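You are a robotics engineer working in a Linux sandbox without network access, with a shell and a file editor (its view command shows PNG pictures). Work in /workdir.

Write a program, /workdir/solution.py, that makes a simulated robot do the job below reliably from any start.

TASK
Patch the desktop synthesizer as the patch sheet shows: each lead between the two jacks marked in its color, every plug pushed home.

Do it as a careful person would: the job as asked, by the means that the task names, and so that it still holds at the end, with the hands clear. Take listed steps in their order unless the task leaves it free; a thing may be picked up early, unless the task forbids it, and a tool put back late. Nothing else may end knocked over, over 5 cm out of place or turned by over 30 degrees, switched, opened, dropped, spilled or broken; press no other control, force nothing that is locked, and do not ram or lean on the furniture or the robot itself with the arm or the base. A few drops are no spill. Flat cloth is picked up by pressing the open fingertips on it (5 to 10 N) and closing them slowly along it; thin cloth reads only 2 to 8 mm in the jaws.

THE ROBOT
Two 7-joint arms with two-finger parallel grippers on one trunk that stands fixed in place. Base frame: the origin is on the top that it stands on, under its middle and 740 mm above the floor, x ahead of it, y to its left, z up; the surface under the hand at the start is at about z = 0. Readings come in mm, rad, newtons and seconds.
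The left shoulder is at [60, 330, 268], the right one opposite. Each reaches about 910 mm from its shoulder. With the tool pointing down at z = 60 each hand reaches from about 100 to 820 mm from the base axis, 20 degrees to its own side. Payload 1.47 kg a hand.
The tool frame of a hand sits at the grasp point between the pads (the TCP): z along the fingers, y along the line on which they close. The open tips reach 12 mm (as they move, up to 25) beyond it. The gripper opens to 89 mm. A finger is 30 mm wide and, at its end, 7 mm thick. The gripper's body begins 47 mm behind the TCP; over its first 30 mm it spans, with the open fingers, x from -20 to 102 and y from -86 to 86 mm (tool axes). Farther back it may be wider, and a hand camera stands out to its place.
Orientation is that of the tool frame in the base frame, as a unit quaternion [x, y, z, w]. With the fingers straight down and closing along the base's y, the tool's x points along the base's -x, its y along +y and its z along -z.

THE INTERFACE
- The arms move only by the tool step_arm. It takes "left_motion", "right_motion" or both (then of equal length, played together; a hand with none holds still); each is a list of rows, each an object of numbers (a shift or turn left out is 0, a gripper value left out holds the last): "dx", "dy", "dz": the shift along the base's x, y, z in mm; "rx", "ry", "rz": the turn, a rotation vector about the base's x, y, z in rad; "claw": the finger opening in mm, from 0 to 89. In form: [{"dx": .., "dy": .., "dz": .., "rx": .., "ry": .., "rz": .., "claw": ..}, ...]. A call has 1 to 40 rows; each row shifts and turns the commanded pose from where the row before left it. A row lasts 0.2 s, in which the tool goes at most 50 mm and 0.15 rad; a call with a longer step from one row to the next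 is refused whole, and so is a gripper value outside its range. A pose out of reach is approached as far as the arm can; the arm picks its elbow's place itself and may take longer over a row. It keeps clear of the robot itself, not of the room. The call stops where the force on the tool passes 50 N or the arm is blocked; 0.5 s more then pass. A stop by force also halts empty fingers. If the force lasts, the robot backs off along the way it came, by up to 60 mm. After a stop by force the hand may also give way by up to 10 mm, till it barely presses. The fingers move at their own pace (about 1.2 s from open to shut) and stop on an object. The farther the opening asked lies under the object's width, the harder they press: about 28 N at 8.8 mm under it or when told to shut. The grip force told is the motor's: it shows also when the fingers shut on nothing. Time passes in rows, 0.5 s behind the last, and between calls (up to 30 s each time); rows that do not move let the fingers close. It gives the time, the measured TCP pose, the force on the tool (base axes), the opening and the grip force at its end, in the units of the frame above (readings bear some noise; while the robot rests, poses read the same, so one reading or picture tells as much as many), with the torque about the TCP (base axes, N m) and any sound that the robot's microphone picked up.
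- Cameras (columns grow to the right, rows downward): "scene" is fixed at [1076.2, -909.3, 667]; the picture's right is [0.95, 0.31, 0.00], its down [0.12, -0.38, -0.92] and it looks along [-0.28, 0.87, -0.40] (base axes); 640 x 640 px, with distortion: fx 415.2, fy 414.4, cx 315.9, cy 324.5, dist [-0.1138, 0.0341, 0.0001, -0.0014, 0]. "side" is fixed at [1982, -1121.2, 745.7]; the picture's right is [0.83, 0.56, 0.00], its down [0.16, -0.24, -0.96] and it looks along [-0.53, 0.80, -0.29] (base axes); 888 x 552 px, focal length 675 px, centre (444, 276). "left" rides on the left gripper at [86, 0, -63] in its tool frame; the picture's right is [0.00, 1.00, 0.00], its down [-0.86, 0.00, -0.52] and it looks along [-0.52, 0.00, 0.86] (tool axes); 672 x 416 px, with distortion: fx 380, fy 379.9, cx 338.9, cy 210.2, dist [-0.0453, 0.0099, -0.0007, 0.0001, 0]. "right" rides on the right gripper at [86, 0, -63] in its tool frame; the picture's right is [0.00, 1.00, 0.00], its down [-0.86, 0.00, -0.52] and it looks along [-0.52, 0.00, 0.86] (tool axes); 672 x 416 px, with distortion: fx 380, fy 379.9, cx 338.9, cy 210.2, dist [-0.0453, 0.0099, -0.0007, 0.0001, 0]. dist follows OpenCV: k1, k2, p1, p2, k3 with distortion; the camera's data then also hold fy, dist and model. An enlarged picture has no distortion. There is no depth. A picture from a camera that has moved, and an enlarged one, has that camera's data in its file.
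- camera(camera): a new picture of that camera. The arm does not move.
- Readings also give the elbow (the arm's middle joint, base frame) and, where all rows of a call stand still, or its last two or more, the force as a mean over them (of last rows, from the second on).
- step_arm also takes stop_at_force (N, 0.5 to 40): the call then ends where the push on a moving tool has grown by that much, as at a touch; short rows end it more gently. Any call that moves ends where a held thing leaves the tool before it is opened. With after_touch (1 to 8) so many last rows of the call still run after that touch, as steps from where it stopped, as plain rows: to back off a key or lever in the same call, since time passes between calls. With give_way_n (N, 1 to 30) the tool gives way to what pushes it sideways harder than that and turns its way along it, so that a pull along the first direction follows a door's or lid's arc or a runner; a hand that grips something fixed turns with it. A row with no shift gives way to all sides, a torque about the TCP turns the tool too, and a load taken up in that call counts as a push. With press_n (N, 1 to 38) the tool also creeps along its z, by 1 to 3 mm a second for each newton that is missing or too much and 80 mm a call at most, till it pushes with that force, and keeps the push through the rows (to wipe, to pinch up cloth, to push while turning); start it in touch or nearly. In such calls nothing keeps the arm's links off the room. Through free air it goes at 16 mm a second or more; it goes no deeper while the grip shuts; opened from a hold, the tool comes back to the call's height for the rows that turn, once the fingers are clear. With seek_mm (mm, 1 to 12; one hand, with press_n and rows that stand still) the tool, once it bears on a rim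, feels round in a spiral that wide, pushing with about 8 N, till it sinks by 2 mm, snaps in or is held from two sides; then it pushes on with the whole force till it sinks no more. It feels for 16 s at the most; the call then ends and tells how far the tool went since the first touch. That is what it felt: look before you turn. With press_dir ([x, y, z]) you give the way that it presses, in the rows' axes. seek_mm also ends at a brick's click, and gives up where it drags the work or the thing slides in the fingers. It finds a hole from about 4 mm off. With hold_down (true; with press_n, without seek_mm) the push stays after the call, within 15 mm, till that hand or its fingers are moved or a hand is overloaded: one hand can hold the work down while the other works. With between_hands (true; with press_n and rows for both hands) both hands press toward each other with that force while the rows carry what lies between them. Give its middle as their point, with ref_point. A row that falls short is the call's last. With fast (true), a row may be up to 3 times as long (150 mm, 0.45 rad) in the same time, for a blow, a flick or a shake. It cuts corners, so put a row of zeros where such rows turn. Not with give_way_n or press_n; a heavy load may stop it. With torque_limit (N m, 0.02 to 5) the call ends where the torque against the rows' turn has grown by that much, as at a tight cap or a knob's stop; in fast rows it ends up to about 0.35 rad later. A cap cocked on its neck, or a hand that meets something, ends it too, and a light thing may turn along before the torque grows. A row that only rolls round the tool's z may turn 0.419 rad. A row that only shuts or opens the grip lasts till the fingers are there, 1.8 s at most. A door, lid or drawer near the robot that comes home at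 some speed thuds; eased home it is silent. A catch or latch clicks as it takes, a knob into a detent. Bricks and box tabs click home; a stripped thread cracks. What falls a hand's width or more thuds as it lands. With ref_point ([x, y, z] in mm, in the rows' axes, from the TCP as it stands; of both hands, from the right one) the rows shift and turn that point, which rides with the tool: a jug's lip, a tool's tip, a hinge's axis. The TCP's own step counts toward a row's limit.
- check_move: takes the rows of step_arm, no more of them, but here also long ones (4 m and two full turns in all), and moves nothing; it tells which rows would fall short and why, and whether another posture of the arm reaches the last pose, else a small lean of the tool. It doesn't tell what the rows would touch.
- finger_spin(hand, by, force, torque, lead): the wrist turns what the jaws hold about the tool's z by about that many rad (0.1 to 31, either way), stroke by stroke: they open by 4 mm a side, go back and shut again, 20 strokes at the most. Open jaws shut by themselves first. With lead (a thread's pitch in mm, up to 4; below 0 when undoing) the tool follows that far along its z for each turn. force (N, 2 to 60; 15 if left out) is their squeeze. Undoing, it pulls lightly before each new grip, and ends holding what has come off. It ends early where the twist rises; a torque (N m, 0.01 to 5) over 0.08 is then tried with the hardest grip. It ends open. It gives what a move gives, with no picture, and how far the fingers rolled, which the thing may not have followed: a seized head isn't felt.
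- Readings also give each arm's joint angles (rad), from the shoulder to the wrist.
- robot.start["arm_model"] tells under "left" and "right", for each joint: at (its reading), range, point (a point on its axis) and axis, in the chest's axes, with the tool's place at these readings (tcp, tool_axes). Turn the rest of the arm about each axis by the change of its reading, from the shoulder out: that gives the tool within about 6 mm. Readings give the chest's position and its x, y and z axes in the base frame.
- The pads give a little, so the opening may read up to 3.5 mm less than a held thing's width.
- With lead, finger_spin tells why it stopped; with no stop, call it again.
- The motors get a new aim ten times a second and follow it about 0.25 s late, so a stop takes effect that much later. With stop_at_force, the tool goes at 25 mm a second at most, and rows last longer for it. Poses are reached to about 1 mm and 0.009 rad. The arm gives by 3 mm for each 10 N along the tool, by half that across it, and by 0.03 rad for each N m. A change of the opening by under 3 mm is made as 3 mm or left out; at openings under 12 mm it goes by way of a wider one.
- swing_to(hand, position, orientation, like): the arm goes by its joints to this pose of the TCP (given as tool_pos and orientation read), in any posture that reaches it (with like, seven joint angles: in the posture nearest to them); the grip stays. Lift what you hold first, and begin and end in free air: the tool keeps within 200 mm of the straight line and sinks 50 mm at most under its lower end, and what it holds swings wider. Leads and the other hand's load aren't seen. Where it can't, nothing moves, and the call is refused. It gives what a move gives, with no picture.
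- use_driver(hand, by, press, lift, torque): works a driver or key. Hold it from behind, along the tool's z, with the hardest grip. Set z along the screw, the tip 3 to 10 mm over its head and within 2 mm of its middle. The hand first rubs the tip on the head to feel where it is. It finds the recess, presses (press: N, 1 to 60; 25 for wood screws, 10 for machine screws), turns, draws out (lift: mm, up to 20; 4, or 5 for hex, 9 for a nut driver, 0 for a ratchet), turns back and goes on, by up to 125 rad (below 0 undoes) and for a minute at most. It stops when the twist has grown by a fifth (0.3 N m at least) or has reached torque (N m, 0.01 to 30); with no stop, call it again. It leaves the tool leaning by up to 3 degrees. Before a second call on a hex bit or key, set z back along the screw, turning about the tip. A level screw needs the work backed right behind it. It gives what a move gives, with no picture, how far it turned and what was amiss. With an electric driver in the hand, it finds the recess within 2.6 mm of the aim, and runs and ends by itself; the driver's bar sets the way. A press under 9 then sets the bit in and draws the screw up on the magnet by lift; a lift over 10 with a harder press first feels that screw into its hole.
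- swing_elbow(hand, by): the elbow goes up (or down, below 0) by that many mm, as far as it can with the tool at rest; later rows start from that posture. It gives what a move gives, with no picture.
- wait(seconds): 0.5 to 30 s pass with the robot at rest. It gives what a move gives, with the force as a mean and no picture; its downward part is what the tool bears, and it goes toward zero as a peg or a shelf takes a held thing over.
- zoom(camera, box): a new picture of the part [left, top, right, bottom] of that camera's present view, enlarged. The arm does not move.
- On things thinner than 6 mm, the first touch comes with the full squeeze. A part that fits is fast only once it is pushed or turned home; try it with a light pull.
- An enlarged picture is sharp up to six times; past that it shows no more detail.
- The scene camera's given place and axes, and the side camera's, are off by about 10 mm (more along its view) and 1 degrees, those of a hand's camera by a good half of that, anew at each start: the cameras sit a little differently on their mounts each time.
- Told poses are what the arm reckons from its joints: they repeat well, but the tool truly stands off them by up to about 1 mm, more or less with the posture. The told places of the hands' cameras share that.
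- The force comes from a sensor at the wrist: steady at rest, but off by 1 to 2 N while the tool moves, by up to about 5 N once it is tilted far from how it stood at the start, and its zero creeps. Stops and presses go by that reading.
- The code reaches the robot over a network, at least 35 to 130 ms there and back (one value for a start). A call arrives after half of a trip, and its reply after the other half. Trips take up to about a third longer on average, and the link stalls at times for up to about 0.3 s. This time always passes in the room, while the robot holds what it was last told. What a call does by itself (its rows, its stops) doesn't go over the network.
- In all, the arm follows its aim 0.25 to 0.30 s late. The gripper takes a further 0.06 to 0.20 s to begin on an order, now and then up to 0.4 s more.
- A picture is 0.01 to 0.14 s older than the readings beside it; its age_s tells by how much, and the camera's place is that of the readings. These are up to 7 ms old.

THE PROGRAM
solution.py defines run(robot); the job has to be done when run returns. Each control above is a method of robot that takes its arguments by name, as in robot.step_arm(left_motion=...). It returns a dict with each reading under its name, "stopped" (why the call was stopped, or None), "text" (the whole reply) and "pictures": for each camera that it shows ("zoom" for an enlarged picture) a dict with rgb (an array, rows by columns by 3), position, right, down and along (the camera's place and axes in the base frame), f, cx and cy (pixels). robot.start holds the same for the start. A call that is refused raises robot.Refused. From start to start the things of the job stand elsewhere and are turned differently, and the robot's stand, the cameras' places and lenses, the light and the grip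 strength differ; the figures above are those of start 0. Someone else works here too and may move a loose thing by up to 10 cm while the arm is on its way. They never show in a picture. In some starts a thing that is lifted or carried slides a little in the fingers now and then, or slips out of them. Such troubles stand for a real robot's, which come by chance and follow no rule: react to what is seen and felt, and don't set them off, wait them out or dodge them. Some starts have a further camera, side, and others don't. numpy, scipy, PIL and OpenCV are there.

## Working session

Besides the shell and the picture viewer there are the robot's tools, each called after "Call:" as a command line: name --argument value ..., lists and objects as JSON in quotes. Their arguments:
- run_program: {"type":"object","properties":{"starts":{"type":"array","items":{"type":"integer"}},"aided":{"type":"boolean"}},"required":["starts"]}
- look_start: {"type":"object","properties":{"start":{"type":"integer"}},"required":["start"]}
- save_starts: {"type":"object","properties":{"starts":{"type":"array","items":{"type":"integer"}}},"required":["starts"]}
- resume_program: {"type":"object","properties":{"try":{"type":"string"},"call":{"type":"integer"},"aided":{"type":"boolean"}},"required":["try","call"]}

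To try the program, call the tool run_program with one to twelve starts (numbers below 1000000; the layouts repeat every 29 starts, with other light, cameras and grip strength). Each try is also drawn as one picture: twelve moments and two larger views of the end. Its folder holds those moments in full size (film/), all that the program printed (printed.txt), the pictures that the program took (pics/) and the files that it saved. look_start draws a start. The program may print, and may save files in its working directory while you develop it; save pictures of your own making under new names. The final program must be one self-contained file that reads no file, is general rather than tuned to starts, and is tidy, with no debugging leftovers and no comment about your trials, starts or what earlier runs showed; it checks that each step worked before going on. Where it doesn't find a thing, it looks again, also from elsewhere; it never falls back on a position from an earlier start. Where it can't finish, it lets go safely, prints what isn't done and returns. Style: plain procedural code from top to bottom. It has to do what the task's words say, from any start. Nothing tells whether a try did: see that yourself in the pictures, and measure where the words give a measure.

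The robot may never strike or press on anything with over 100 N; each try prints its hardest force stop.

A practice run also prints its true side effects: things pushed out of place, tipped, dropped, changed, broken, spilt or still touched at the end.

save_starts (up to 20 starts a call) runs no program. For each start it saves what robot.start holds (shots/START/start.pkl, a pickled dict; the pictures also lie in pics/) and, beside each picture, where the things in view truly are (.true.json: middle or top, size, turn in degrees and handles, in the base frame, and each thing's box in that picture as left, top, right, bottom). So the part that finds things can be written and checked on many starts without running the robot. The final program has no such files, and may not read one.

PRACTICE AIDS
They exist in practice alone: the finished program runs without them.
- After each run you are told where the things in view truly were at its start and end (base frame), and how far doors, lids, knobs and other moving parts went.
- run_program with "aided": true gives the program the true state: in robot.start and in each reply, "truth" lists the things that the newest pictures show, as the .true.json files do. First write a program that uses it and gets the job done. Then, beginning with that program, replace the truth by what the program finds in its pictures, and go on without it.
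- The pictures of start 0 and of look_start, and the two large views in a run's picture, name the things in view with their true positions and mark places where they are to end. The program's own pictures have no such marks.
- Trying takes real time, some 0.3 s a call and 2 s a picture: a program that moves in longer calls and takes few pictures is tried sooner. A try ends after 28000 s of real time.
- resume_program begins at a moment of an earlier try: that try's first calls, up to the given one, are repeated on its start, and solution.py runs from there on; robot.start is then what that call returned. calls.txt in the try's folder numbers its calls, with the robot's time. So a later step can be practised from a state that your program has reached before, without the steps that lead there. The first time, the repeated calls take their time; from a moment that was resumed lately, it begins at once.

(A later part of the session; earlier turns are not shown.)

```bash
cd /workdir && cat src/d_cam.py src/e_synth.py src/g_survey.py src/h_plug.py
```

```text
# ---------------------------------------------------------------- cameras

CAMERA_IN_TOOL = np.array([86.0, 0.0, -63.0])
CAMERA_TILT = np.radians(31.1)
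MOUNT_SPREAD = np.array([5, 5, 8, 0.009, 0.009, 0.009])  # how far a camera may sit from its told place
POSE_SPREAD = np.array([0.5, 0.5, 0.5, 0.0015, 0.0015, 0.0015])  # and the hand from its own


def make_view(hand, picture):
    """A picture without distortion, with the camera's told place."""
    rgb, f, centre = picture["rgb"], picture["f"], np.array([picture["cx"], picture["cy"]])
    if "dist" in picture:
        told = np.array([[f, 0, centre[0]], [0, picture["fy"], centre[1]], [0, 0, 1]])
        square = np.array([[f, 0, centre[0]], [0, f, centre[1]], [0, 0, 1]])
        rgb = cv2.undistort(rgb, told, np.array(picture["dist"], float), None, square)
    axes = Rotation.from_matrix(np.c_[picture["right"], picture["down"], picture["along"]]).as_matrix()
    return SimpleNamespace(hand=hand, rgb=rgb, f=f, centre=centre, told=(np.array(picture["position"], float), axes),
                           tool=pose_now(hand))


def camera_pose(view, mount=None):
    """The camera's place, corrected by how it truly sits on its mount."""
    mount = S.mount[view.hand] if mount is None else mount
    position, axes = view.told
    return position + axes @ mount[:3], axes @ turn(mount[3:])


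def project(view, points, mount=None):
    position, axes = camera_pose(view, mount)
    d = (np.asarray(points, float) - position) @ axes
    return view.centre + view.f * d[..., :2] / np.maximum(d[..., 2:], 1e-3)


def ray(view, pixel):
    position, axes = camera_pose(view)
    return position, unit(axes @ np.r_[(np.asarray(pixel) - view.centre) / view.f, 1])


def in_picture(view, points, border=0):
    pixels = project(view, points)
    return ((pixels >= border) & (pixels <= np.array(view.rgb.shape[1::-1]) - 1 - border)).all(-1)


def sample(view, points, image=None):
    """The picture's values at a grid of points in space."""
    pixels = np.clip(project(view, points), -9999, 9999).astype(np.float32)
    return cv2.remap(view.rgb if image is None else image, pixels[..., 0], pixels[..., 1], cv2.INTER_LINEAR,
                     borderMode=cv2.BORDER_REPLICATE)


def grid(origin, across, along, half_across, half_along, pitch):
    """Points on a plane: columns run along 'across', rows along 'along'."""
    a = np.arange(-round(half_across / pitch), round(half_across / pitch) + 1) * pitch
    b = np.arange(-round(half_along / pitch), round(half_along / pitch) + 1) * pitch
    return origin + a[None, :, None] * across + b[:, None, None] * along


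def look(hand):
    command("wait", seconds=0.5)
    view = make_view(hand, S.robot.camera(camera=hand)["pictures"][hand])
    S.lens[hand] = (view.f, view.centre, view.rgb.shape)
    return view


def look_closer(hand, points, border=12):
    """An enlarged picture of the part of the view that holds the points."""
    command("wait", seconds=0.5)
    f, centre, shape = S.lens[hand]
    position, axes = pose_now(hand)
    c, s = np.cos(CAMERA_TILT), np.sin(CAMERA_TILT)
    view = SimpleNamespace(hand=hand, f=f, centre=centre,
                           told=(position + axes @ CAMERA_IN_TOOL, axes @ [[0, -c, -s], [1, 0, 0], [0, -s, c]]))
    pixels, size = project(view, points), np.array(shape[1::-1])
    low = np.clip(pixels.min(0) - border, 0, size - 60)
    high = np.clip(pixels.max(0) + border, low + 60, size)
    box = [int(x) for x in (*low, *high)]
    return make_view(hand, S.robot.zoom(camera=hand, box=box)["pictures"]["zoom"])


def viewpoint(target, yaw, slant, distance):
    """Tool pose whose camera stands toward yaw from the target and looks at it, slant away from straight down."""
    axes = tool_axes(yaw, CAMERA_TILT - slant)
    camera = target + distance * (np.sin(slant) * heading(yaw) + np.cos(slant) * UP)
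    return camera - axes @ CAMERA_IN_TOOL, axes


# ---------------------------------------------------------------- finding the synthesizer

def panel_pattern(pitch):
    """The panel as seen from above, rows from its front to its back."""
    points = grid(np.zeros(3), heading(0), heading(np.pi / 2), SYNTH_HALF[0] + 6, SYNTH_HALF[1] + 6, pitch)
    u, v = points[..., 0], points[..., 1]
    pattern = MODULE_RGB[np.clip((u + 216) // 54, 0, 7).astype(int)]
    pattern[(np.abs(u) > 216) | (np.abs(v) > 72)] = (40, 28, 22)
    pattern[(np.abs(u) > SYNTH_HALF[0]) | (np.abs(v) > SYNTH_HALF[1] + 1)] = (185, 140, 90)
    return pattern.astype(np.float32)


def synth_guesses(views, centre, reach, yaws):
    """Places where the pictures look like the panel, the best first."""
    pitch, found = 4.0, []
    pattern = panel_pattern(pitch)
    blurred = [cv2.GaussianBlur(view.rgb, (0, 0), 1.0) for view in views]
    for yaw in yaws:
        points = grid(np.r_[centre[:2], PANEL_HEIGHT], heading(yaw), heading(yaw + np.pi / 2),
                      reach + SYNTH_HALF[0], reach + SYNTH_HALF[1], pitch)
        score = sum(np.maximum(0, cv2.matchTemplate(sample(view, points, image).astype(np.float32), pattern,
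                                                    cv2.TM_CCOEFF_NORMED)) ** 2
                    for view, image in zip(views, blurred))
        row, column = np.unravel_index(score.argmax(), score.shape)
        found.append((score.max(), frame(points[row + len(pattern) // 2, column + pattern.shape[1] // 2], yaw)))
    guesses = []
    for _, guess in sorted(found, key=lambda item: -item[0]):
        if all(abs(wrap(guess.yaw - g.yaw)) > 0.2 for g in guesses):
            guesses.append(guess)
    return guesses[:4]


def jack_pattern(jack, pitch, blur):
    """A jack from above: hole, nut and a printed ring that stands out from its module."""
    radius = np.linalg.norm(grid(np.zeros(3), heading(0), heading(np.pi / 2), 7.5, 7.5, pitch), axis=-1)
    light = MODULE_RGB[JACK_SLOTS[jack][0]].mean() > 128
    pattern = np.select([radius < 2, radius < 4.3, radius < 6.2], [0, 0.5, 0 if light else 1], 0.8 if light else 0.1)
    return cv2.GaussianBlur(pattern.astype(np.float32), (0, 0), blur / pitch)


def peak_of(score):
    """Row and column of the highest value, to a fraction of a cell; None at the border."""
    row, column = np.unravel_index(score.argmax(), score.shape)
    if not (0 < row < score.shape[0] - 1 and 0 < column < score.shape[1] - 1):
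        return None
    lines = score[row - 1:row + 2, column], score[row, column - 1:column + 2]
    return np.array([row, column]) + [0.5 * (a - c) / (a - 2 * b + c - 1e-9) for a, b, c in lines]


def spot_jacks(view, synth, reach):
    """The pixel of each free jack that shows within reach of where it is expected."""
    grey = cv2.cvtColor(view.rgb, cv2.COLOR_RGB2GRAY).astype(np.float32)
    places, spots, pitch = to_base(synth, JACKS), {}, 0.4
    for jack in set(np.flatnonzero(in_picture(view, places, 8))) - set(S.seated):
        pixel_size = np.linalg.norm(places[jack] - view.told[0]) / view.f
        points = grid(places[jack], synth.axes[:, 0], synth.axes[:, 1], reach + 7.5, reach + 7.5, pitch)
        score = cv2.matchTemplate(sample(view, points, grey), jack_pattern(jack, pitch, 0.3 + 0.6 * pixel_size),
                                  cv2.TM_CCOEFF_NORMED)
        peak = peak_of(score)
        if peak is not None and score.max() > (0.68 if pixel_size > 0.25 else 0.58):
            offset = (peak[::-1] - (len(score) - 1) / 2) * pitch
            spots[jack] = project(view, places[jack] + synth.axes[:, :2] @ offset)
    return spots


def spot_errors(view, spots, synth, mount=None):
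    """How far each spotted jack lies from its expected pixel, in mm at the jack."""
    places = to_base(synth, JACKS[list(spots)])
    size = np.linalg.norm(places - view.told[0], axis=1, keepdims=True) / view.f
    return (project(view, places, mount) - list(spots.values())) * size


def nudged(synth, change):
    return frame(synth.origin + [change[0], change[1], 0], synth.yaw + change[2] / 200)


def fit_synth(view, guess, reaches=(20, 6)):
    """The synthesizer's place that fits the jacks in the picture, and the jacks that agree with it."""
    synth, spots = guess, {}
    for reach in reaches:
        spots = spot_jacks(view, synth, reach)
        if len(spots) < 3:
            return guess, {}
        fit = least_squares(lambda x: spot_errors(view, spots, nudged(synth, x)).ravel(), np.zeros(3), loss="soft_l1")
        synth = nudged(synth, fit.x)
    errors = np.linalg.norm(spot_errors(view, spots, synth), axis=1)
    return synth, {jack: spots[jack] for jack, error in zip(spots, errors) if error < 2.5}


def find_synth(views, centre=(330, 0), reach=300, yaws=np.radians(np.arange(0, 360, 4))):
    """The synthesizer's place and the jacks seen on it, from the picture that shows it best."""
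    fits = [fit_synth(view, guess) for guess in synth_guesses(views, centre, reach, yaws) for view in views]
    return max(fits, key=lambda fit: len(fit[1]))


def calibrate(views):
    """Fit the cameras' mounts and the synthesizer's place to the jacks; each picture's own place is a little unsure."""
    seen = [(view, spots) for view in views for spots in [fit_synth(view, S.synth)[1]] if spots]
    if min(sum(view.hand == hand for view, _ in seen) for hand in HANDS) < 3:
        return False

    def mounts(x):
        return dict(zip(HANDS, x[3:15].reshape(2, 6) * MOUNT_SPREAD))

    def misfit(x):
        synth, mount, own = nudged(S.synth, x), mounts(x), x[15:].reshape(-1, 6) * POSE_SPREAD
        errors = [spot_errors(*pair, synth, mount[pair[0].hand] + shift).ravel() for pair, shift in zip(seen, own)]
        return np.r_[np.arcsinh(np.concatenate(errors) / 0.2), x[3:]]

    fit = least_squares(misfit, np.zeros(15 + 6 * len(seen)))
    S.synth, S.mount = nudged(S.synth, fit.x), mounts(fit.x)
    note("calibrated", len(seen), S.synth.origin, *[np.r_[x[:3], 1000 * x[3:]] for x in S.mount.values()], "own", fit.x[15:].std())
    return np.median(np.abs(fit.fun)) < 1.5

# ---------------------------------------------------------------- getting to know the table

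def survey():
    """Find the synthesizer and the sheet from high above; gives the pictures that showed them."""
    for hand in HANDS:
        position, axes = pose_now(hand)
        if position[2] < 330:
            glide(hand, [(np.r_[position[:2], 335], axes)])
    for x, y, height in ((320, 200, 650), (260, 150, 700), (400, 260, 620)):
        for hand in sorted(HANDS, key=lambda h: abs(pose_now(h)[0][1])):
            travel_to_pose(hand, viewpoint(np.array([x, y if hand == "left" else -y, 0]), 0, 0, height))
        views = [look(hand) for hand in HANDS]
        synth, spots = find_synth(views)
        if len(spots) < 8:
            continue
        S.synth = synth
        score, sheet = find_sheet(views)
        if score > 0.4:
            S.sheet, S.free_height = sheet, ARCH_HEIGHT
            return views
    raise Setback("the synthesizer and its sheet were not found")


def look_from(hand, target, yaw, slant, distance):
    """A list with the picture from that viewpoint, empty where the hand cannot get there."""
    return [look(hand)] if travel_to_pose(hand, viewpoint(target, yaw, slant, distance)) else []


def look_round(target, twist=0.0):
    """Pictures of a place from three sides, by the hand that has it at a good distance."""
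    for hand in sorted(HANDS, key=lambda h: abs(np.linalg.norm(target - foot_of(h)) - 400)):
        park(other_hand(hand))
        outward = yaw_of(target - foot_of(hand)) + twist
        views = [view for yaw in (-0.9, 0, 0.9) for view in look_from(hand, target, outward + yaw, 0.28, 430)]
        if len(views) > 1:
            return views
    return []


def look_nearer(hand):
    """A list with the picture from much nearer along the line of sight, empty where the hand cannot get there."""
    here = station_now(hand)
    sight = pose_now(hand)[1] @ [-np.sin(CAMERA_TILT), 0, np.cos(CAMERA_TILT)]
    near = here._replace(place=here.place + sight * (PANEL_HEIGHT + 65 - here.place[2]) / sight[2])
    if not can_follow(hand, way_through(hand, [here, near])):
        return []
    go_along(hand, [near], 40)
    view = look(hand)
    go_along(hand, [here], 40)
    return [view]


def panel_views(hand, twist, near=False):
    u = np.clip(to_frame(S.synth, [400, foot_of(hand)[1] / 3, 0])[0], -100, 100)
    target = to_base(S.synth, [u, -24, 0])
    views = []
    for yaw, slant, distance in ((-1.4, 0.5, 380), (-0.5, 0.6, 400), (0.4, 0.25, 360), (1.4, 0.5, 380)):
        seen = look_from(hand, target, yaw_of(target - foot_of(hand)) + yaw + twist, slant, distance)
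        views += seen + (look_nearer(hand) if seen and near and slant > 0.4 else [])
    return views


def calibrate_hands():
    """Let each hand look at the panel from several sides, till its camera is known well; gives the pictures."""
    for twist in (0.0, 0.3, -0.3):
        views = []
        for hand in HANDS:
            park(other_hand(hand))
            set_grip(hand, READY_OPENING)
            views += panel_views(hand, twist, near=True)
        if calibrate(views):
            return views
        survey()
    raise Setback("the jacks could not be measured")


def read_patch():
    """Read the sheet until two pictures agree."""
    readings = []
    for hand in HANDS[::-1]:
        park(other_hand(hand))
        for aside, slant in ((0.15, 0.65), (-0.15, 0.55), (0.45, 0.7), (-0.45, 0.7)):
            for view in look_from(hand, on_sheet(S.sheet, 0.0, 255.0), S.sheet.yaw - np.pi / 2 + aside, slant, 420):
                score, sheet = fit_sheet([view], S.sheet)
                if score < 0.45:
                    score, sheet = find_sheet([view])
                if score < 0.45:
                    continue
                S.sheet, patch = sheet, read_sheet(view, sheet)
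                if patch and patch in readings:
                    return patch
                readings.append(patch)
    raise Setback("the sheet could not be read")

# ---------------------------------------------------------------- finding plugs

def learn_colours(hand, views):
    """A table for this camera: how likely each colour of pixel shows each lead, judged by the panel's white."""
    points = to_base(S.synth, [[54 * module - 189 + u, v, 0] for module in (0, 3)
                               for u in range(-20, 21, 5) for v in range(-66, 30, 6)])
    seen = np.concatenate([sample(view, points[None])[0][in_picture(view, points, 3)]
                           for view in views if view.hand == hand]).astype(float)
    cast = seen[seen.max(1) < 250].sum(0)
    white = np.percentile(seen[:, 1], 62) * cast / cast[1]
    kinds = [(shade, 0.28, (0, 0.08, 0.18)) for shade in COLOURS.values()]
    kinds += [(shade, 0.25, (0, 0.05)) for shade in BACKGROUNDS]
    levels = np.arange(4, 256, 8, dtype=np.float32)
    pixels = np.stack(np.meshgrid(levels, levels, levels, indexing="ij"), -1).reshape(-1, 3)
    odds = []
    for shade, dimmest, glosses in kinds:
        shown = np.array([np.minimum(white * gain * (np.array(shade) + gloss), 255)
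                          for gain in np.geomspace(dimmest, 1.4, 16) for gloss in glosses], np.float32)
        spread = 5 + 0.035 * np.linalg.norm(shown, axis=1)
        odds.append((np.exp(-0.5 * (pair_distances(pixels, shown) / spread) ** 2) / spread ** 3).mean(1))
    total, S.colour_table[hand] = sum(odds) + 2e-7, {}
    for odd, (name, shade) in zip(odds, COLOURS.items()):
        strength = (pixels / white).min(1) if name == "white" else np.ptp(pixels / white, axis=1) / np.ptp(shade)
        S.colour_table[hand][name] = (strength * odd / total).astype(np.float32).reshape(32, 32, 32)


def likeness(view, colour, size):
    """How much each pixel shows the lead, from 0 to 1, with size pixels to the mm; the sheet is left out."""
    rgb = cv2.GaussianBlur(view.rgb, (0, 0), 0.6) >> 3
    image = S.colour_table[view.hand][colour][rgb[..., 0], rgb[..., 1], rgb[..., 2]]
    nearby = cv2.dilate(cv2.GaussianBlur(image, (0, 0), 1.5 * size), np.ones((int(24 * size) | 1,) * 2, np.uint8))
    image = np.clip(image / np.maximum(0.65 * nearby, 0.2) - 0.25, 0, 1)
    face = on_sheet(S.sheet, *np.mgrid[-SHEET_HALF_WIDTH:SHEET_HALF_WIDTH:22j, 0:300:16j])
    face = project(view, face[in_picture(view, face, -300)])
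    if len(face):
        cv2.fillConvexPoly(image, cv2.convexHull(face.astype(np.int32)), 0)
    knobs = to_base(S.synth, [[u, v, z] for u in range(-212, 213, 53) for v in (30, 54) for z in (0, 15)])
    if colour == "white" and in_picture(view, knobs, -300).any():
        cv2.fillConvexPoly(image, cv2.convexHull(project(view, knobs[in_picture(view, knobs, -300)]).astype(np.int32)), 0)
    return cv2.GaussianBlur(image, (0, 0), 0.5 * size)


def plug_template(gap):
    """Spots just inside and outside a plug's outline, as rows (from the tip, sideways, bulge of a rim, weight)."""
    sides = [(s, k * w, 0, 0, k) for s, w in ((17, 5.6), (20, 5.6), (24, 5.6), (28, 5.6), (32, 5.6), (35, 5.5))
             for k in (-1, 1)]
    front = [(13.8, w, -np.sqrt(27 - w * w), -1, 0) for w in (-3.8, -3, 3, 3.8)]
    back = [(s, k * w, 1.5, 0, k) for s, w in ((40.5, 4.7), (46, 2.9), (49.5, 2.6)) for k in (-1, 1)]
    return np.array([(s + way * gap * ds, w + way * gap * dw, bulge, -way * weight / len(spots))
                     for weight, spots in ((0.5, sides), (0.2, front), (0.3, back))
                     for s, w, bulge, ds, dw in spots for way in (-1, 1)])


def plug_scores(views, images, points, axes, gap=1.4):
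    """How well the two best pictures show a plug at each point with each axis; 1 is a perfect match."""
    from_tip, sideways, bulge, weights = plug_template(gap).T
    scores = [np.zeros(len(points))]
    for view, image in zip(views, images):
        sight = unit(points - view.told[0])
        across = np.cross(axes, sight)
        slant = np.abs((axes * sight).sum(1)) / np.maximum(np.linalg.norm(across, axis=1), 0.3)
        along = POINT_TO_TIP - from_tip - slant[:, None] * bulge
        spots = points[:, None] + along[..., None] * axes[:, None] + sideways[:, None] * unit(across)[:, None]
        scores.append(sample(view, spots, image) @ weights * in_picture(view, points, 4))
    return np.sort(scores, axis=0)[-2:].mean(0) - 0.0004 * np.abs(points[:, 2] - 10)


def blob_pixels(image, size):
    """Where the colour lies about as thick as a plug's barrel."""
    thick = cv2.GaussianBlur(image, (0, 0), 3.5 * size) - 0.8 * cv2.GaussianBlur(image, (0, 0), 12 * size)
    window = np.ones((int(16 * size) | 1,) * 2, np.uint8)
    rows, columns = np.nonzero((thick == cv2.dilate(thick, window)) & (thick > 0.25))
    order = np.argsort(-thick[rows, columns])
    return np.c_[columns, rows][order]


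def refine_plug(views, images, point, axis):
    """Draw places and axes at random, each time round the best of those before; gives (score, point, axis)."""
    random, mean, spread = np.random.default_rng(0), np.r_[point, 14 * axis], np.diag([9.0, 9, 25, 9, 9, 25])
    for gap in np.geomspace(2.2, 0.7, 12):
        tried = random.multivariate_normal(mean, spread, 240)
        tried[:, 3:] = 14 * unit(tried[:, 3:])
        good = tried[np.argsort(-plug_scores(views, images, tried[:, :3], tried[:, 3:] / 14, gap))[:24]]
        mean, spread = good.mean(0), 0.35 * spread + (good - mean).T @ (good - mean) / len(good)
    return plug_scores(views, images, mean[None, :3], unit(mean[None, 3:]))[0], mean[:3], unit(mean[3:])


def fit_plug(views, images, points):
    """The best plug near a row of points, as (score, point, axis)."""
    axes = np.array([np.cos(dip) * heading(yaw) - np.sin(dip) * UP for dip in (0.1, 0.6, 1.1)
                     for yaw in np.radians(np.arange(0, 360, 12))])
    points, axes = np.repeat(points, len(axes), 0), np.tile(axes, (len(points), 1))
    scores = plug_scores(views, images, points, axes, 2.4)
    first = axes[scores.argmax()]
    if scores.max() < 0.15:
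        return scores.max(), points[0], first
    starts = [np.where(way * axes @ first > 0, scores, -1).argmax() for way in (1, -1)]
    return max((refine_plug(views, images, points[k], axes[k]) for k in starts), key=lambda fit: fit[0])


def find_plugs(colour, views, centre, reach, least):
    """The loose plugs of that colour within reach of the centre, the plainest first."""
    sizes = [view.f / (1.1 * view.told[0][2]) for view in views]
    images = [likeness(view, colour, size) for view, size in zip(views, sizes)]
    found = []
    for view, image, size in zip(views, images, sizes):
        tried = 0
        for pixel in blob_pixels(image, size):
            camera, sight = ray(view, pixel)
            points = camera + np.outer((np.arange(5, 125, 7) - camera[2]) / min(sight[2], -0.1), sight)
            points = points[(np.linalg.norm((points - centre)[:, :2], axis=1) < reach) & (sheet_distance(points) > 0)]
            known = any(np.linalg.norm(np.cross(plug.point - camera, sight)) < 9 for plug in found if plug.score > 0.6)
            if len(points) and not known and tried < 8:
                tried += 1
                score, point, axis = fit_plug(views, images, points)
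                found.append(SimpleNamespace(score=score, point=point, axis=axis))
    plugs, taken = [], [to_base(S.synth, JACKS[jack] + 13 * UP) for jack in S.seated]
    for plug in sorted(found, key=lambda plug: -plug.score):
        if plug.score > least and all(np.linalg.norm(plug.point - point) > 14 for point in taken):
            plugs.append(plug)
            taken.append(plug.point)
    return plugs


# ---------------------------------------------------------------- the plug in the fingers

def held_axis(tilt):
    return np.stack([np.sin(tilt), np.zeros_like(tilt, float), np.cos(tilt)], -1)


def held_picture(hand, around=()):
    position, axes = pose_now(hand)
    corners = np.array([[x, y, z] for x, z in ((-2, 60), (8, 22)) for y in (-14, 14)])
    return look_closer(hand, np.array([*(corners @ axes.T + position), *around]))


def pin_outline(camera, tilt):
    """Spots on the outline of the pin and the barrel's rim, from the ball of the tip: (spots, outward ways, weights)."""
    axis, side = held_axis(tilt), heading(np.pi / 2)
    sight = unit(PINCH + PINCH_TO_TIP * axis - camera)
    ahead, near = unit(axis - (axis @ sight) * sight), held_axis(tilt + np.pi / 2)
    ways = [np.cos(angle) * ahead + np.sin(angle) * side for angle in np.linspace(-1.05, 1.05, 7)]
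    spots = [(PIN_RADIUS * way, way, 0.25 / 7) for way in ways]
    spots += [(k * PIN_RADIUS * side - back * axis, k * side, 0.4 / 16) for back in range(1, 9) for k in (-1, 1)]
    face, bulge = (PIN_RADIUS - PIN_LENGTH) * axis, np.sign(near @ ahead) * near
    spots += [(face + k * w * side + np.sqrt(25 - w * w) * bulge, ahead, 0.35 / 8) for w in (2.4, 3, 3.6, 4.2) for k in (-1, 1)]
    return [np.array(part) for part in zip(*spots)]


def find_tip(views, level, expected_tilt):
    """Where the ball of the held plug's tip is in the tool; in the last picture it stands at that level."""
    position, axes = views[-1].tool
    camera = (camera_pose(views[-1])[0] - position) @ axes
    roots = [np.sqrt(cv2.GaussianBlur(view.rgb.astype(np.float32), (0, 0), view.f / 1000) + 4) for view in views]
    ahead, sideways = (part.reshape(-1, 1) for part in np.meshgrid(np.arange(-9, 33, 0.2), np.arange(-2, 2.1, 0.2)))
    arms = (ahead * np.cross(UP, axes[:, 1]) + sideways * axes[:, 1] + (level - (position + axes @ PINCH)[2]) * UP) @ axes
    fits = [(0, None)]
    for tilt in np.radians(np.arange(4, 90, 4)):
        near = arms[np.abs(np.arctan2(arms[:, 0], arms[:, 2]) - tilt) < 0.09]
        if len(near):
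            spots, ways, weights = pin_outline(camera, tilt)
            contrast = 1
            for view, image in zip(views, roots):
                inner, outer = (sample(view, (PINCH + near[:, None] + spots + gap * ways) @ view.tool[1].T + view.tool[0], image)
                                for gap in (-0.25, 0.25))
                contrast = contrast * (np.linalg.norm(outer - inner, axis=2) + 0.15)
            scores = (contrast ** (0.5 / len(views)) @ weights - 0.5 * (tilt - expected_tilt) ** 2
                      - 0.003 * (np.linalg.norm(near, axis=1) - PINCH_TO_TIP) ** 2)
            fits.append((scores.max(), PINCH + near[scores.argmax()]))
    score, ball = max(fits, key=lambda fit: fit[0])
    note("pin", score, ball)
    if score < 0.6:
        raise Setback("no plug shows in the fingers")
    return ball
```

```bash
cd /workdir && cat d.sh b.sh ls.sh tmp/ed.py; cat dev/n8.py dev/few.py dev/fast.py; cat src/setup_dev.py; ls dev; nproc; free -g | head -2
```

```text
#!/bin/sh
cd /workdir; cat src/[a-k]_*.py dev/truth.py dev/notes.py "$@" > solution.py; python3 -c "import ast;ast.parse(open('solution.py').read())"
#!/bin/sh
cd /workdir; cat src/[a-k]_*.py | grep -v '^ *note[a-z_]*(' > tmp/final.py; cat tmp/final.py "$@" > solution.py
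#!/bin/sh
# ls.sh run start : one short line per event
grep -v -E "found|  press|from |arc |hole offset|picked|then |calibrated|touch [0-9]|pin |caught True|refused${3:+|$3}" /workdir/runs/$1_start$2/log.txt | sed -E 's/ +/ /g; s/\[ /[/g; s/array//; s/ roll 0.0//; s/ r0 / /; s/ real [0-9]+ cpu [0-9]+//; s/^ ?([0-9]+)\.[0-9]/\1/; s/([0-9])\.[0-9]?([] ])/\1\2/g; s/The [a-z]+ lead: /! /; s/ plan / /' | cut -c1-120
def sub(f,a,b,n=1):
    s=open('/workdir/src/'+f).read(); assert a in s,(f,a); open('/workdir/src/'+f,'w').write(s.replace(a,b,n))
def cut(f,a,b,new):
    s=open('/workdir/src/'+f).read(); i=s.index(a); j=s.index(b,i) if b else len(s); open('/workdir/src/'+f,'w').write(s[:i]+new+s[j:])
NLEADS=8; TMAX=2600
_lead_order=lead_order
class Enough(Exception): pass
_patch_lead=patch_lead
def patch_lead(colour):
    if lead_order().index(colour)>=NLEADS or S.reading['time_s']>TMAX: raise Enough()
    _patch_lead(colour)
_approach=approach
def approach(colour):
    if S.reading['time_s']>TMAX: raise Enough()
    return _approach(colour)
TRUTH_HELD=False

def begin(robot):
    S.robot, S.reading = robot, robot.start
    S.arms = {hand: make_arm(robot.start, hand) for hand in HANDS}
    S.mount = {hand: np.zeros(6) for hand in HANDS}
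    S.lens, S.colour_table = {}, {}
    S.synth = S.sheet = None
    S.seated = {}
    S.free_height = SHEET_HEIGHT + 20
e1.py
e2.py
e3.py
e4.py
e5.py
e6.py
e7.py
e8.py
e9.py
fast.py
few.py
h1.py
h2.py
hang.py
i1.py
kin.py
lib0.py
lib1.py
log.py
n2.py
n4.py
n8.py
notes.py
nul.py
quick.py
rec.py
t_aid.py
t_all.py
t_cal.py
t_survey.py
t_sw.py
truth.py
x1.py
x2.py
x3.py
2
               total        used        free      shared  buff/cache   available
Mem:               3           0           3           0           0           3
```

```bash
cd /workdir && cat dev/notes.py dev/truth.py dev/hang.py dev/h2.py tmp/common.py; cat runs/026_start31/*.txt 2>/dev/null | head -0; ls runs/026_start31 | head -30
```

```text
# ---- dev only
import pickle, builtins, os, re, time
np.set_printoptions(precision=1,suppress=True,linewidth=170)
_log=open('log.txt','w'); os.makedirs('views',exist_ok=True); _T0=time.time()
START=int(re.search(r'start(\d+)',os.getcwd()).group(1)) if 'start' in os.getcwd() else None
def print(*a):
    builtins.print('%6.1f'%S.reading['time_s'],*['%.2f'%x if isinstance(x,(float,np.floating)) else x for x in a],file=_log,flush=True)
def note(*a): print(' ',*a)
def note_if(c,*a):
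    if c: note(*a)
class _Rob:
    def __init__(s,r): s.r=r; s.truth=None
    def __getattr__(s,k):
        f=getattr(s.r,k)
        if k in('camera','zoom','step_arm','swing_to','wait'):
            def g(**a):
                x=f(**a); s.truth=x.get('truth') or s.truth
                if 'heard' in x['text'] and 'snap' not in x['text']: note('SOUND',[l for l in x['text'].splitlines() if 'heard' in l])
                if x.get('stopped') and 'changed by as much' not in x['stopped']: note('STOP',x['stopped'])
                return x
            return g
        return f
_make_view=make_view
def make_view(hand,picture):
    v=_make_view(hand,picture); v.truth=S.robot.truth; v.time=S.reading['time_s']; return v
_K=[0]
def note_view(kind,*views,**k):
    vs=[SimpleNamespace(**{**vars(v),'rgb':cv2.imencode('.jpg',v.rgb[...,::-1],[1,97,cv2.IMWRITE_JPEG_SAMPLING_FACTOR,cv2.IMWRITE_JPEG_SAMPLING_FACTOR_444])[1]}) for v in views]
    pickle.dump(dict(k,views=vs,synth=S.synth,sheet=S.sheet,mount=S.mount,seated=dict(S.seated),lens=S.lens,lying=S.lying,patch=S.patch,table=getattr(S,'table',None),reading={k:v for k,v in S.reading.items() if k not in('pictures',)}),open('views/%04d_%s.pkl'%(S.reading['time_s'],kind),'wb'))
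    if not os.path.exists('views/tables.pkl'): pickle.dump({h:{c:t.astype(np.float16) for c,t in T.items()} for h,T in S.colour_table.items()},open('views/tables.pkl','wb'))
def describe(p):
    if p.jack is None: return 'move %s %.2f roll %.1f %s'%(p.taking.hand,p.cost,p.taking.pick.roll,[to_frame(S.synth,l.point)[:2].round() for l in p.laid])
    rel=lambda y:round(np.degrees(wrap(y-S.synth.yaw)))
    return '%s j%d %.1f t%d r%d yaw %d H %d %s'%(p.taking.hand[0],p.jack,p.cost,np.degrees(p.taking.tilt),np.degrees(p.taking.pick.roll),rel(p.yaw),max(x[0][2] for x in p.legs[0]),'' if not p.laid else 'rest %s %d'%(to_frame(S.synth,p.laid[0].point).round().astype(int),rel(yaw_of(p.laid[0].axis))))
def note_held(tag,hand,ahead=None):
    t=''
    if 'truth' in S.robot.start and TRUTH_HELD:
        S.robot.camera(camera=hand); p,R=pose_now(hand)
        T=[t for t in S.robot.truth or [] if t['name'].endswith('mini plug') and np.linalg.norm(t['centre']-p)<55]
        if T: x=min(T,key=lambda t:np.linalg.norm(t['centre']-p-R@[-4,0,30])); t='T tilt %d %s z%d'%(x['tilt'],R.T@(x['centre']-p),x['centre'][2])
    a=heading(station_now(hand)[1]); note(tag,t,'F',force_now(hand)@np.c_[a,np.cross(a,UP),UP],'w%.1f'%S.reading[hand+'_grip_width'])
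TRUTH_HELD=True
def note_seen(colour,p,old):
    T=true_plugs([S.robot.truth],colour); t=''
    if T:
        q=min(T,key=lambda q:np.linalg.norm(p.point-q.point)); e=p.point-q.point
        t='err %s %d deg'%(np.array([e@q.axis,e@np.cross(UP,q.axis),e[2]]),np.degrees(np.arccos(min(1,p.axis@q.axis))))
    note('seen',p.score,to_frame(S.synth,p.point),'yaw %d dip %d'%(np.degrees(wrap(yaw_of(p.axis)-S.synth.yaw)),np.degrees(dip_of(p))),'off %d'%np.linalg.norm(p.point-old.point),t)
def note_scene(name):
    c=S.robot.start['pictures']['scene']; P=to_base(S.synth,[[u,v,z] for u in(-330,330) for v in(-270,80) for z in(-50,150)])
    d=(P-c['position'])@np.c_[c['right'],c['down'],c['along']]; px=np.array([c['cx'],c['cy']])+c['f']*d[:,:2]/d[:,2:]
    lo,hi=np.clip(px.min(0),0,600),np.clip(px.max(0),40,640)
    cv2.imwrite('s%04d_%s.jpg'%(S.reading['time_s'],name),S.robot.zoom(camera='scene',box=[int(x) for x in(*lo,*hi)])['pictures']['zoom']['rgb'][...,::-1])
    note('==',name,len(S.seated),'real %d cpu %d'%(time.time()-_T0,time.process_time()))
def _far(plan,c0):
    if 'truth' not in S.robot.start or not plan.laid: return None
    c=S.robot.start['pictures']['scene']; d=(c0-c['position'])@np.c_[c['right'],c['down'],c['along']]; px=np.array([c['cx'],c['cy']])+c['f']*d[:2]/d[2]
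    lo,hi=np.clip(px-45,0,580),np.clip(px+45,60,640); S.robot.zoom(camera='scene',box=[int(x) for x in(*lo,*hi)])
    T=[t for t in S.robot.truth or [] if t['name']==S.colour+' mini plug' and np.linalg.norm(t['centre']-c0)<140 and np.linalg.norm(t['centre']-pose_now(plan.taking.hand)[0])>60]
    return min(T,key=lambda t:np.linalg.norm(t['centre']-c0)) if T else None
HANG=0
def note_hang(plan):
    st=station_now(plan.taking.hand); out=[]
    for k in range(HANG):
        t=_far(plan,st.place-65*heading(st.yaw)-265*UP)
        if t: out.append(((t['centre']-st.place)@turn(UP*st.yaw)).round().astype(int).tolist())
        command('wait',seconds=0.5)
    if HANG: note('hang',out)
def note_far(plan):
    t=HANG and plan.laid and _far(plan,plan.laid[-1].point)
    if t: note('far',to_frame(S.synth,t['centre']).round(),'tilt',t['tilt'])
_carry_out=carry_out
def carry_out(colour,plan):
    S.colour=colour; _carry_out(colour,plan)
_run=run
def run(robot):
    try: _run(_Rob(robot))
    except Exception as e:
        if type(e).__name__=='Enough': return print('enough')
        import traceback; print(traceback.format_exc())

def true_plugs(truths,colour):
    """plugs of that colour from truth lists (latest wins)"""
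    out=[]
    for T in truths[::-1]:
        if not T: continue
        L=[t for t in T if t['name']==colour+' mini lead']
        for t in T:
            if t['name']==colour+' mini plug':
                c=np.array(t['centre'],float)
                if any(np.linalg.norm(c-o.centre)<15 for o in out): continue
                LL=L or [t for U in truths[::-1] if U for t in U if t['name']==colour+' mini lead']
                if not LL: continue
                e=min((np.array(x,float) for x in LL[0]['corners']),key=lambda x:np.linalg.norm(x-c))
                ax=unit(c-e)
                if t['tilt']==90: ax=unit(ax*[1,1,0]); c[2]-=.5
                out.append(SimpleNamespace(centre=c,axis=ax,point=c-6.5*ax))
    return out
HANG=4

def run(robot):
    hand=begin(robot); a=heading(station_now(hand).yaw)
    set_grip(hand,18)
    for k in range(6):
        st=glide(hand,[shifted(pose_now(hand),(215-station_now(hand).place[2])*UP)],4,stop_at_force=3); ft('up',hand)
        if not st: break
        glide(hand,[shifted(pose_now(hand),-8*UP)],4)
        st=glide(hand,[shifted(pose_now(hand),-30*a)],4,stop_at_force=3); ft('back',hand); snap('c%d'%k,hand)
    p,R=pose_now(hand); st=station_now(hand)
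    c=S.cams['scene']['position']; y=yaw_of(np.array(c)-p)
    glide(hand,[station_pose(Station(st.place+30*UP,st.yaw+f*wrap(y-st.yaw),0.2*f)) for f in(.25,.5,.75,1)]); 
    p=pose_now(hand)[0]+50*UP; c=S.cams['scene']; d=(p-c['position'])@np.c_[c['right'],c['down'],c['along']]; px=np.array([c['cx'],c['cy']])+c['f']*d[:2]/d[2]
    cv2.imwrite('d.jpg',S.robot.zoom(camera='scene',box=[int(x) for x in(*(px-55),*(px+55))])['pictures']['zoom']['rgb'][...,::-1])
import sys; sys.path.insert(0,'/workdir')
import pickle,time,glob,os,json,numpy as np,cv2
import solution as m
from sv import load,montage
from types import SimpleNamespace as NS
np.set_printoptions(precision=1,suppress=True,linewidth=170)
S=m.S
def restore(f):
    d=load(f)
    S.synth,S.sheet,S.mount,S.seated,S.lens,S.lying,S.patch,S.reading=[d[k] for k in('synth','sheet','mount','seated','lens','lying','patch','reading')]
    S.table=d['table']
    S.colour_table={h:{c:t.astype(np.float32) for c,t in T.items()} for h,T in pickle.load(open(os.path.dirname(f)+'/tables.pkl','rb')).items()}
    return d
calls.txt
film
film.png
log.txt
pics
printed.txt
s0265_red.jpg
s0326_red.jpg
s0408_orange.jpg
s0468_orange.jpg
s0550_yellow.jpg
s0615_yellow.jpg
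s0708_green.jpg
s0767_green.jpg
s0857_pink.jpg
s0934_pink.jpg
s1033_purple.jpg
s1104_purple.jpg
s1197_blue.jpg
s1286_fail_blue.jpg
s1377_fail_blue.jpg
s1459_blue.jpg
s1587_white.jpg
s1651_white.jpg
s1759_fail_green.jpg
s1793_fail_green.jpg
s1826_fail_green.jpg
s1879_fail_green.jpg
s2021_fail_green.jpg
s2159_fail_green.jpg
```

```bash
cd /workdir && cat runs/028_start31/log.txt runs/028_start31/printed.txt 2>/dev/null| head -30; cat dev/h1.py | head -30; cat runs/027_start31/printed.txt | tail -30 | cut -c1-160
```

```text
 857.0   up at [-0.6 -2.9 27.6] F [-0.1  0.5 -0.6] T [-94.5  57.2  20. ] stopped in row 10 (left hand):
 860.2   back at [-29.9  -2.8  19.3] F [ 0.4  0.6 -0.2] T [-80.5  59.3  20. ] None
 868.0   up at [-29.7  -3.1 156.3] F [ 0.2  0.6 -0.3] T [-94.5  57.2  30. ] None

def snap(name,hand):
    p=pose_now(hand)[0]
    for cam in ('scene','side'):
        if cam not in S.cams: continue
        c=S.cams[cam]; d=(p+30*UP-c['position'])@np.c_[c['right'],c['down'],c['along']]; px=np.array([c['cx'],c['cy']])+c['f']*d[:2]/d[2]
        r=c['f']*170/d[2]; h,w=c['rgb'].shape[:2]
        lo,hi=np.clip(px-r,0,[w-60,h-60]),np.clip(px+r,60,[w,h])
        cv2.imwrite('%s_%s.jpg'%(name,cam),S.robot.zoom(camera=cam,box=[int(x) for x in(*lo,*hi)])['pictures']['zoom']['rgb'][...,::-1])
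    cv2.imwrite('%s_hand.jpg'%name,S.robot.camera(camera=hand)['pictures'][hand]['rgb'][...,::-1])
def ft(tag,hand):
    a=heading(station_now(hand).yaw); A=np.c_[a,np.cross(UP,a),UP]
    note(tag,'at',(station_now(hand).place-S.p0)@A,'F',force_now(hand)@A,'T',1000*np.array(S.reading[hand+'_ft_torque'])@A,S.reading['stopped'] and S.reading['stopped'][:30])
def begin(robot):
    S.robot,S.reading=_Rob(robot),robot.start; S.cams={}; S.heard=[]
    for cam in('scene','side'):
        try: S.cams[cam]=robot.camera(camera=cam)['pictures'][cam]
        except Exception: pass
    command('wait',seconds=.5)
    hand=min(HANDS,key=lambda h:pose_now(h)[0][2]); S.p0=station_now(hand).place
    return hand
def run(robot):
    hand=begin(robot); note(list(robot.start)); ft('start',hand); snap('a',hand)
    set_grip(hand,18); ft('open',hand)
    for k in range(14):
        st=glide(hand,[shifted(pose_now(hand),12*UP)],3,stop_at_force=3); ft('up',hand)
        if k in(2,5) or st: snap('b%d'%k,hand)
        if st or force_now(hand)[2]<-3: break
```

```bash
cd /workdir && ./ls.sh 026 33 | head -90
```

```text
192 red move left 4.67 [([-275., 128])]
218 seen 0.93 [-330 4 -36] yaw 97 dip 0 off 1 err [-0 -0 -0] 0 deg
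228 touched at [-0 -0 0]
242 == red 0
242 red l j1 2 t68 yaw 120 H 345 rest [-14 -164 -41] -30
254 seen 0.90 [-275 126 -44] yaw 85 dip -1 off 4 err [-0 0 -0] 1 deg
316 == red 1
316 red r j2 0 t55 yaw -40 H 135 
338 seen 0.98 [-10 -176 -41] yaw -18 dip 18 off 13 err [-0 -1 -1] 0 deg
388 == red 2
388 orange l j5 4 t68 r-17 yaw 160 H 540 rest [16 -178 -41] -60
424 seen 0.93 [-394 -3 -35 ] yaw 98 dip -6 off 1 err [-0 -0 1] 6 deg
424 orange move left 5.20 [([-339., 122])]
456 == orange 2
456 orange l j5 3 t55 yaw 160 H 540 rest [16 -178 -41] -60
469 seen 0.87 [-339 122 -44 ] yaw 85 dip 2 off 4 err [-0 -0 -0] 2 deg
536 == orange 3
536 orange r j4 0 t55 yaw -40 H 225 
558 seen 0.97 [36 -175 -39] yaw -70 dip 16 off 21 err [0 -0 0] 0 deg
607 == orange 4
607 yellow l j3 3 t55 yaw 80 H 345 rest [14 -189 -41] -50
644 seen 0.84 [283 114 -35] yaw 97 dip -3 off 1 err [-0 -0 0] 3 deg
701 == yellow 5
701 yellow r j8 0 t55 yaw -60 H 135 
723 seen 0.97 [-7 -191 -41] yaw -20 dip -7 off 21 err [-1 -0 1] 13 deg
723 yellow move right 3.51 [([91., -30])]
765 == yellow 5
765 yellow r j8 1 t55 yaw 20 H 135 
774 SOUND ['heard: thud']
786 seen 0.89 [54 -62 7 ] yaw 112 dip 4 off 49 err [7 3 1] 85 deg
786 yellow r j8 1 t68 yaw 20 H 135 
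810 ! the jack is not where it was
810 == fail_yellow 5
834 yellow r j8 0 t55 yaw -60 H 135 
845 seen 0.92 [7 -164 -34] yaw -114 dip 37 off 25 err [0 -0 -0 ] 2 deg
864 ! the jack is not where it was
864 == fail_yellow 5
877 yellow r j8 0 t55 yaw -100 H 135 
886 seen 0.95 [8 -180 -35] yaw -100 dip 32 off 11 err [0 -0 0] 2 deg
903 ! the jack is not where it was
903 == fail_yellow 5
917 pull yellow r j3 7 t20 yaw -80 H 365 rest [91 -30 9] -2
932 touched at [0 0 5]
935 ! the fingers got no good hold of the plug (0 mm)
935 == fail_yellow 4
947 synth moved [-21 -46 0 ] 0 12
959 yellow r j8 2 t55 yaw 160 H 345 rest [127 -130 -41] -40
974 seen 0.94 [-62 -158 -33] yaw -108 dip 41 off 3 err [-0 -0 0] 9 deg
974 yellow r j8 3 t54 yaw 160 H 345 rest [127 -130 -41] -40
980 Trying another way: the arm does not go that way
991 SOUND ['heard: thud']
991 STOP stopped in row 19 (right hand): the held thing left the tool; the commanded pose is now the measured one
995 ! the hand was stopped: stopped in row 19 (right hand): the held thing left the tool; the commanded pose is now the 
995 == fail_yellow 4
1195 yellow r j8 3 t55 yaw 160 H 345 rest [127 -130 -41] -40
1212 seen 0.98 [-14 -108 -38] yaw -138 dip 23 off 2 err [-0 -0 -0] 1 deg
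1221 SOUND ['heard: thud']
1221 STOP stopped in row 20 (right hand): the held thing left the tool; the commanded pose is now the measured one
1225 ! the hand was stopped: stopped in row 20 (right hand): the held thing left the tool; the commanded pose is now the
1225 == fail_yellow 4
1415 yellow r j8 3 t55 yaw 160 H 345 rest [127 -130 -41] -40
1426 seen 0.91 [14 -117 -39] yaw -123 dip 17 off 0 err [0 -0 0 ] 1 deg
1434 SOUND ['heard: thud']
1434 STOP stopped in row 16 (right hand): the held thing left the tool; the commanded pose is now the measured one
1438 ! the hand was stopped: stopped in row 16 (right hand): the held thing left the tool; the commanded pose is now the
1438 == fail_yellow 4
1442 green move left 5.55 [([-332., 190])]
1465 seen 0.93 [-403 75 -36] yaw 89 dip 0 off 1 err [-1 -0 0] 0 deg
1487 == green 4
1487 green l j10 3 t68 yaw 20 H 540 rest [-92 -178 -41] -120
1497 seen 0.92 [-331 188 -43] yaw 79 dip 3 off 3 err [-1 0 -0] 0 deg
1561 == green 5
1561 green r j7 0 t55 yaw -100 H 135 
1581 seen 0.96 [-105 -157 -39 ] yaw -93 dip 35 off 25 err [-0 -0 2 ] 16 deg
1581 green r j7 1 t55 r-13 yaw -100 H 135 
1646 stuck F [-0 5 9] w9.6
1648 sideways [-1 3]
1653 regrip F [-1 1 1] w11.8
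1664 regrip F [-1 2 -0] w11.8
1670 ! the plug did not go home
1670 == fail_green 5
1688 green r j7 0 t55 yaw -60 H 225 
1701 seen 0.96 [-94 -66 10] yaw -71 dip 20 off 1 err [0 -0 -0 ] 0 deg
1748 == green 6
1748 pink l j14 2 t68 yaw 40 H 345 rest [-73 -162 -41] -140
1780 seen 0.92 [345 94 -34] yaw 75 dip 0 off 62 
1780 pink move left 2.96 [([294., 96])]
1813 == pink 6
1813 pink l j14 1 t55 yaw 40 H 345 rest [-73 -162 -41] -140
1824 seen 0.94 [297 94 -33] yaw 84 dip -6 off 7 
```

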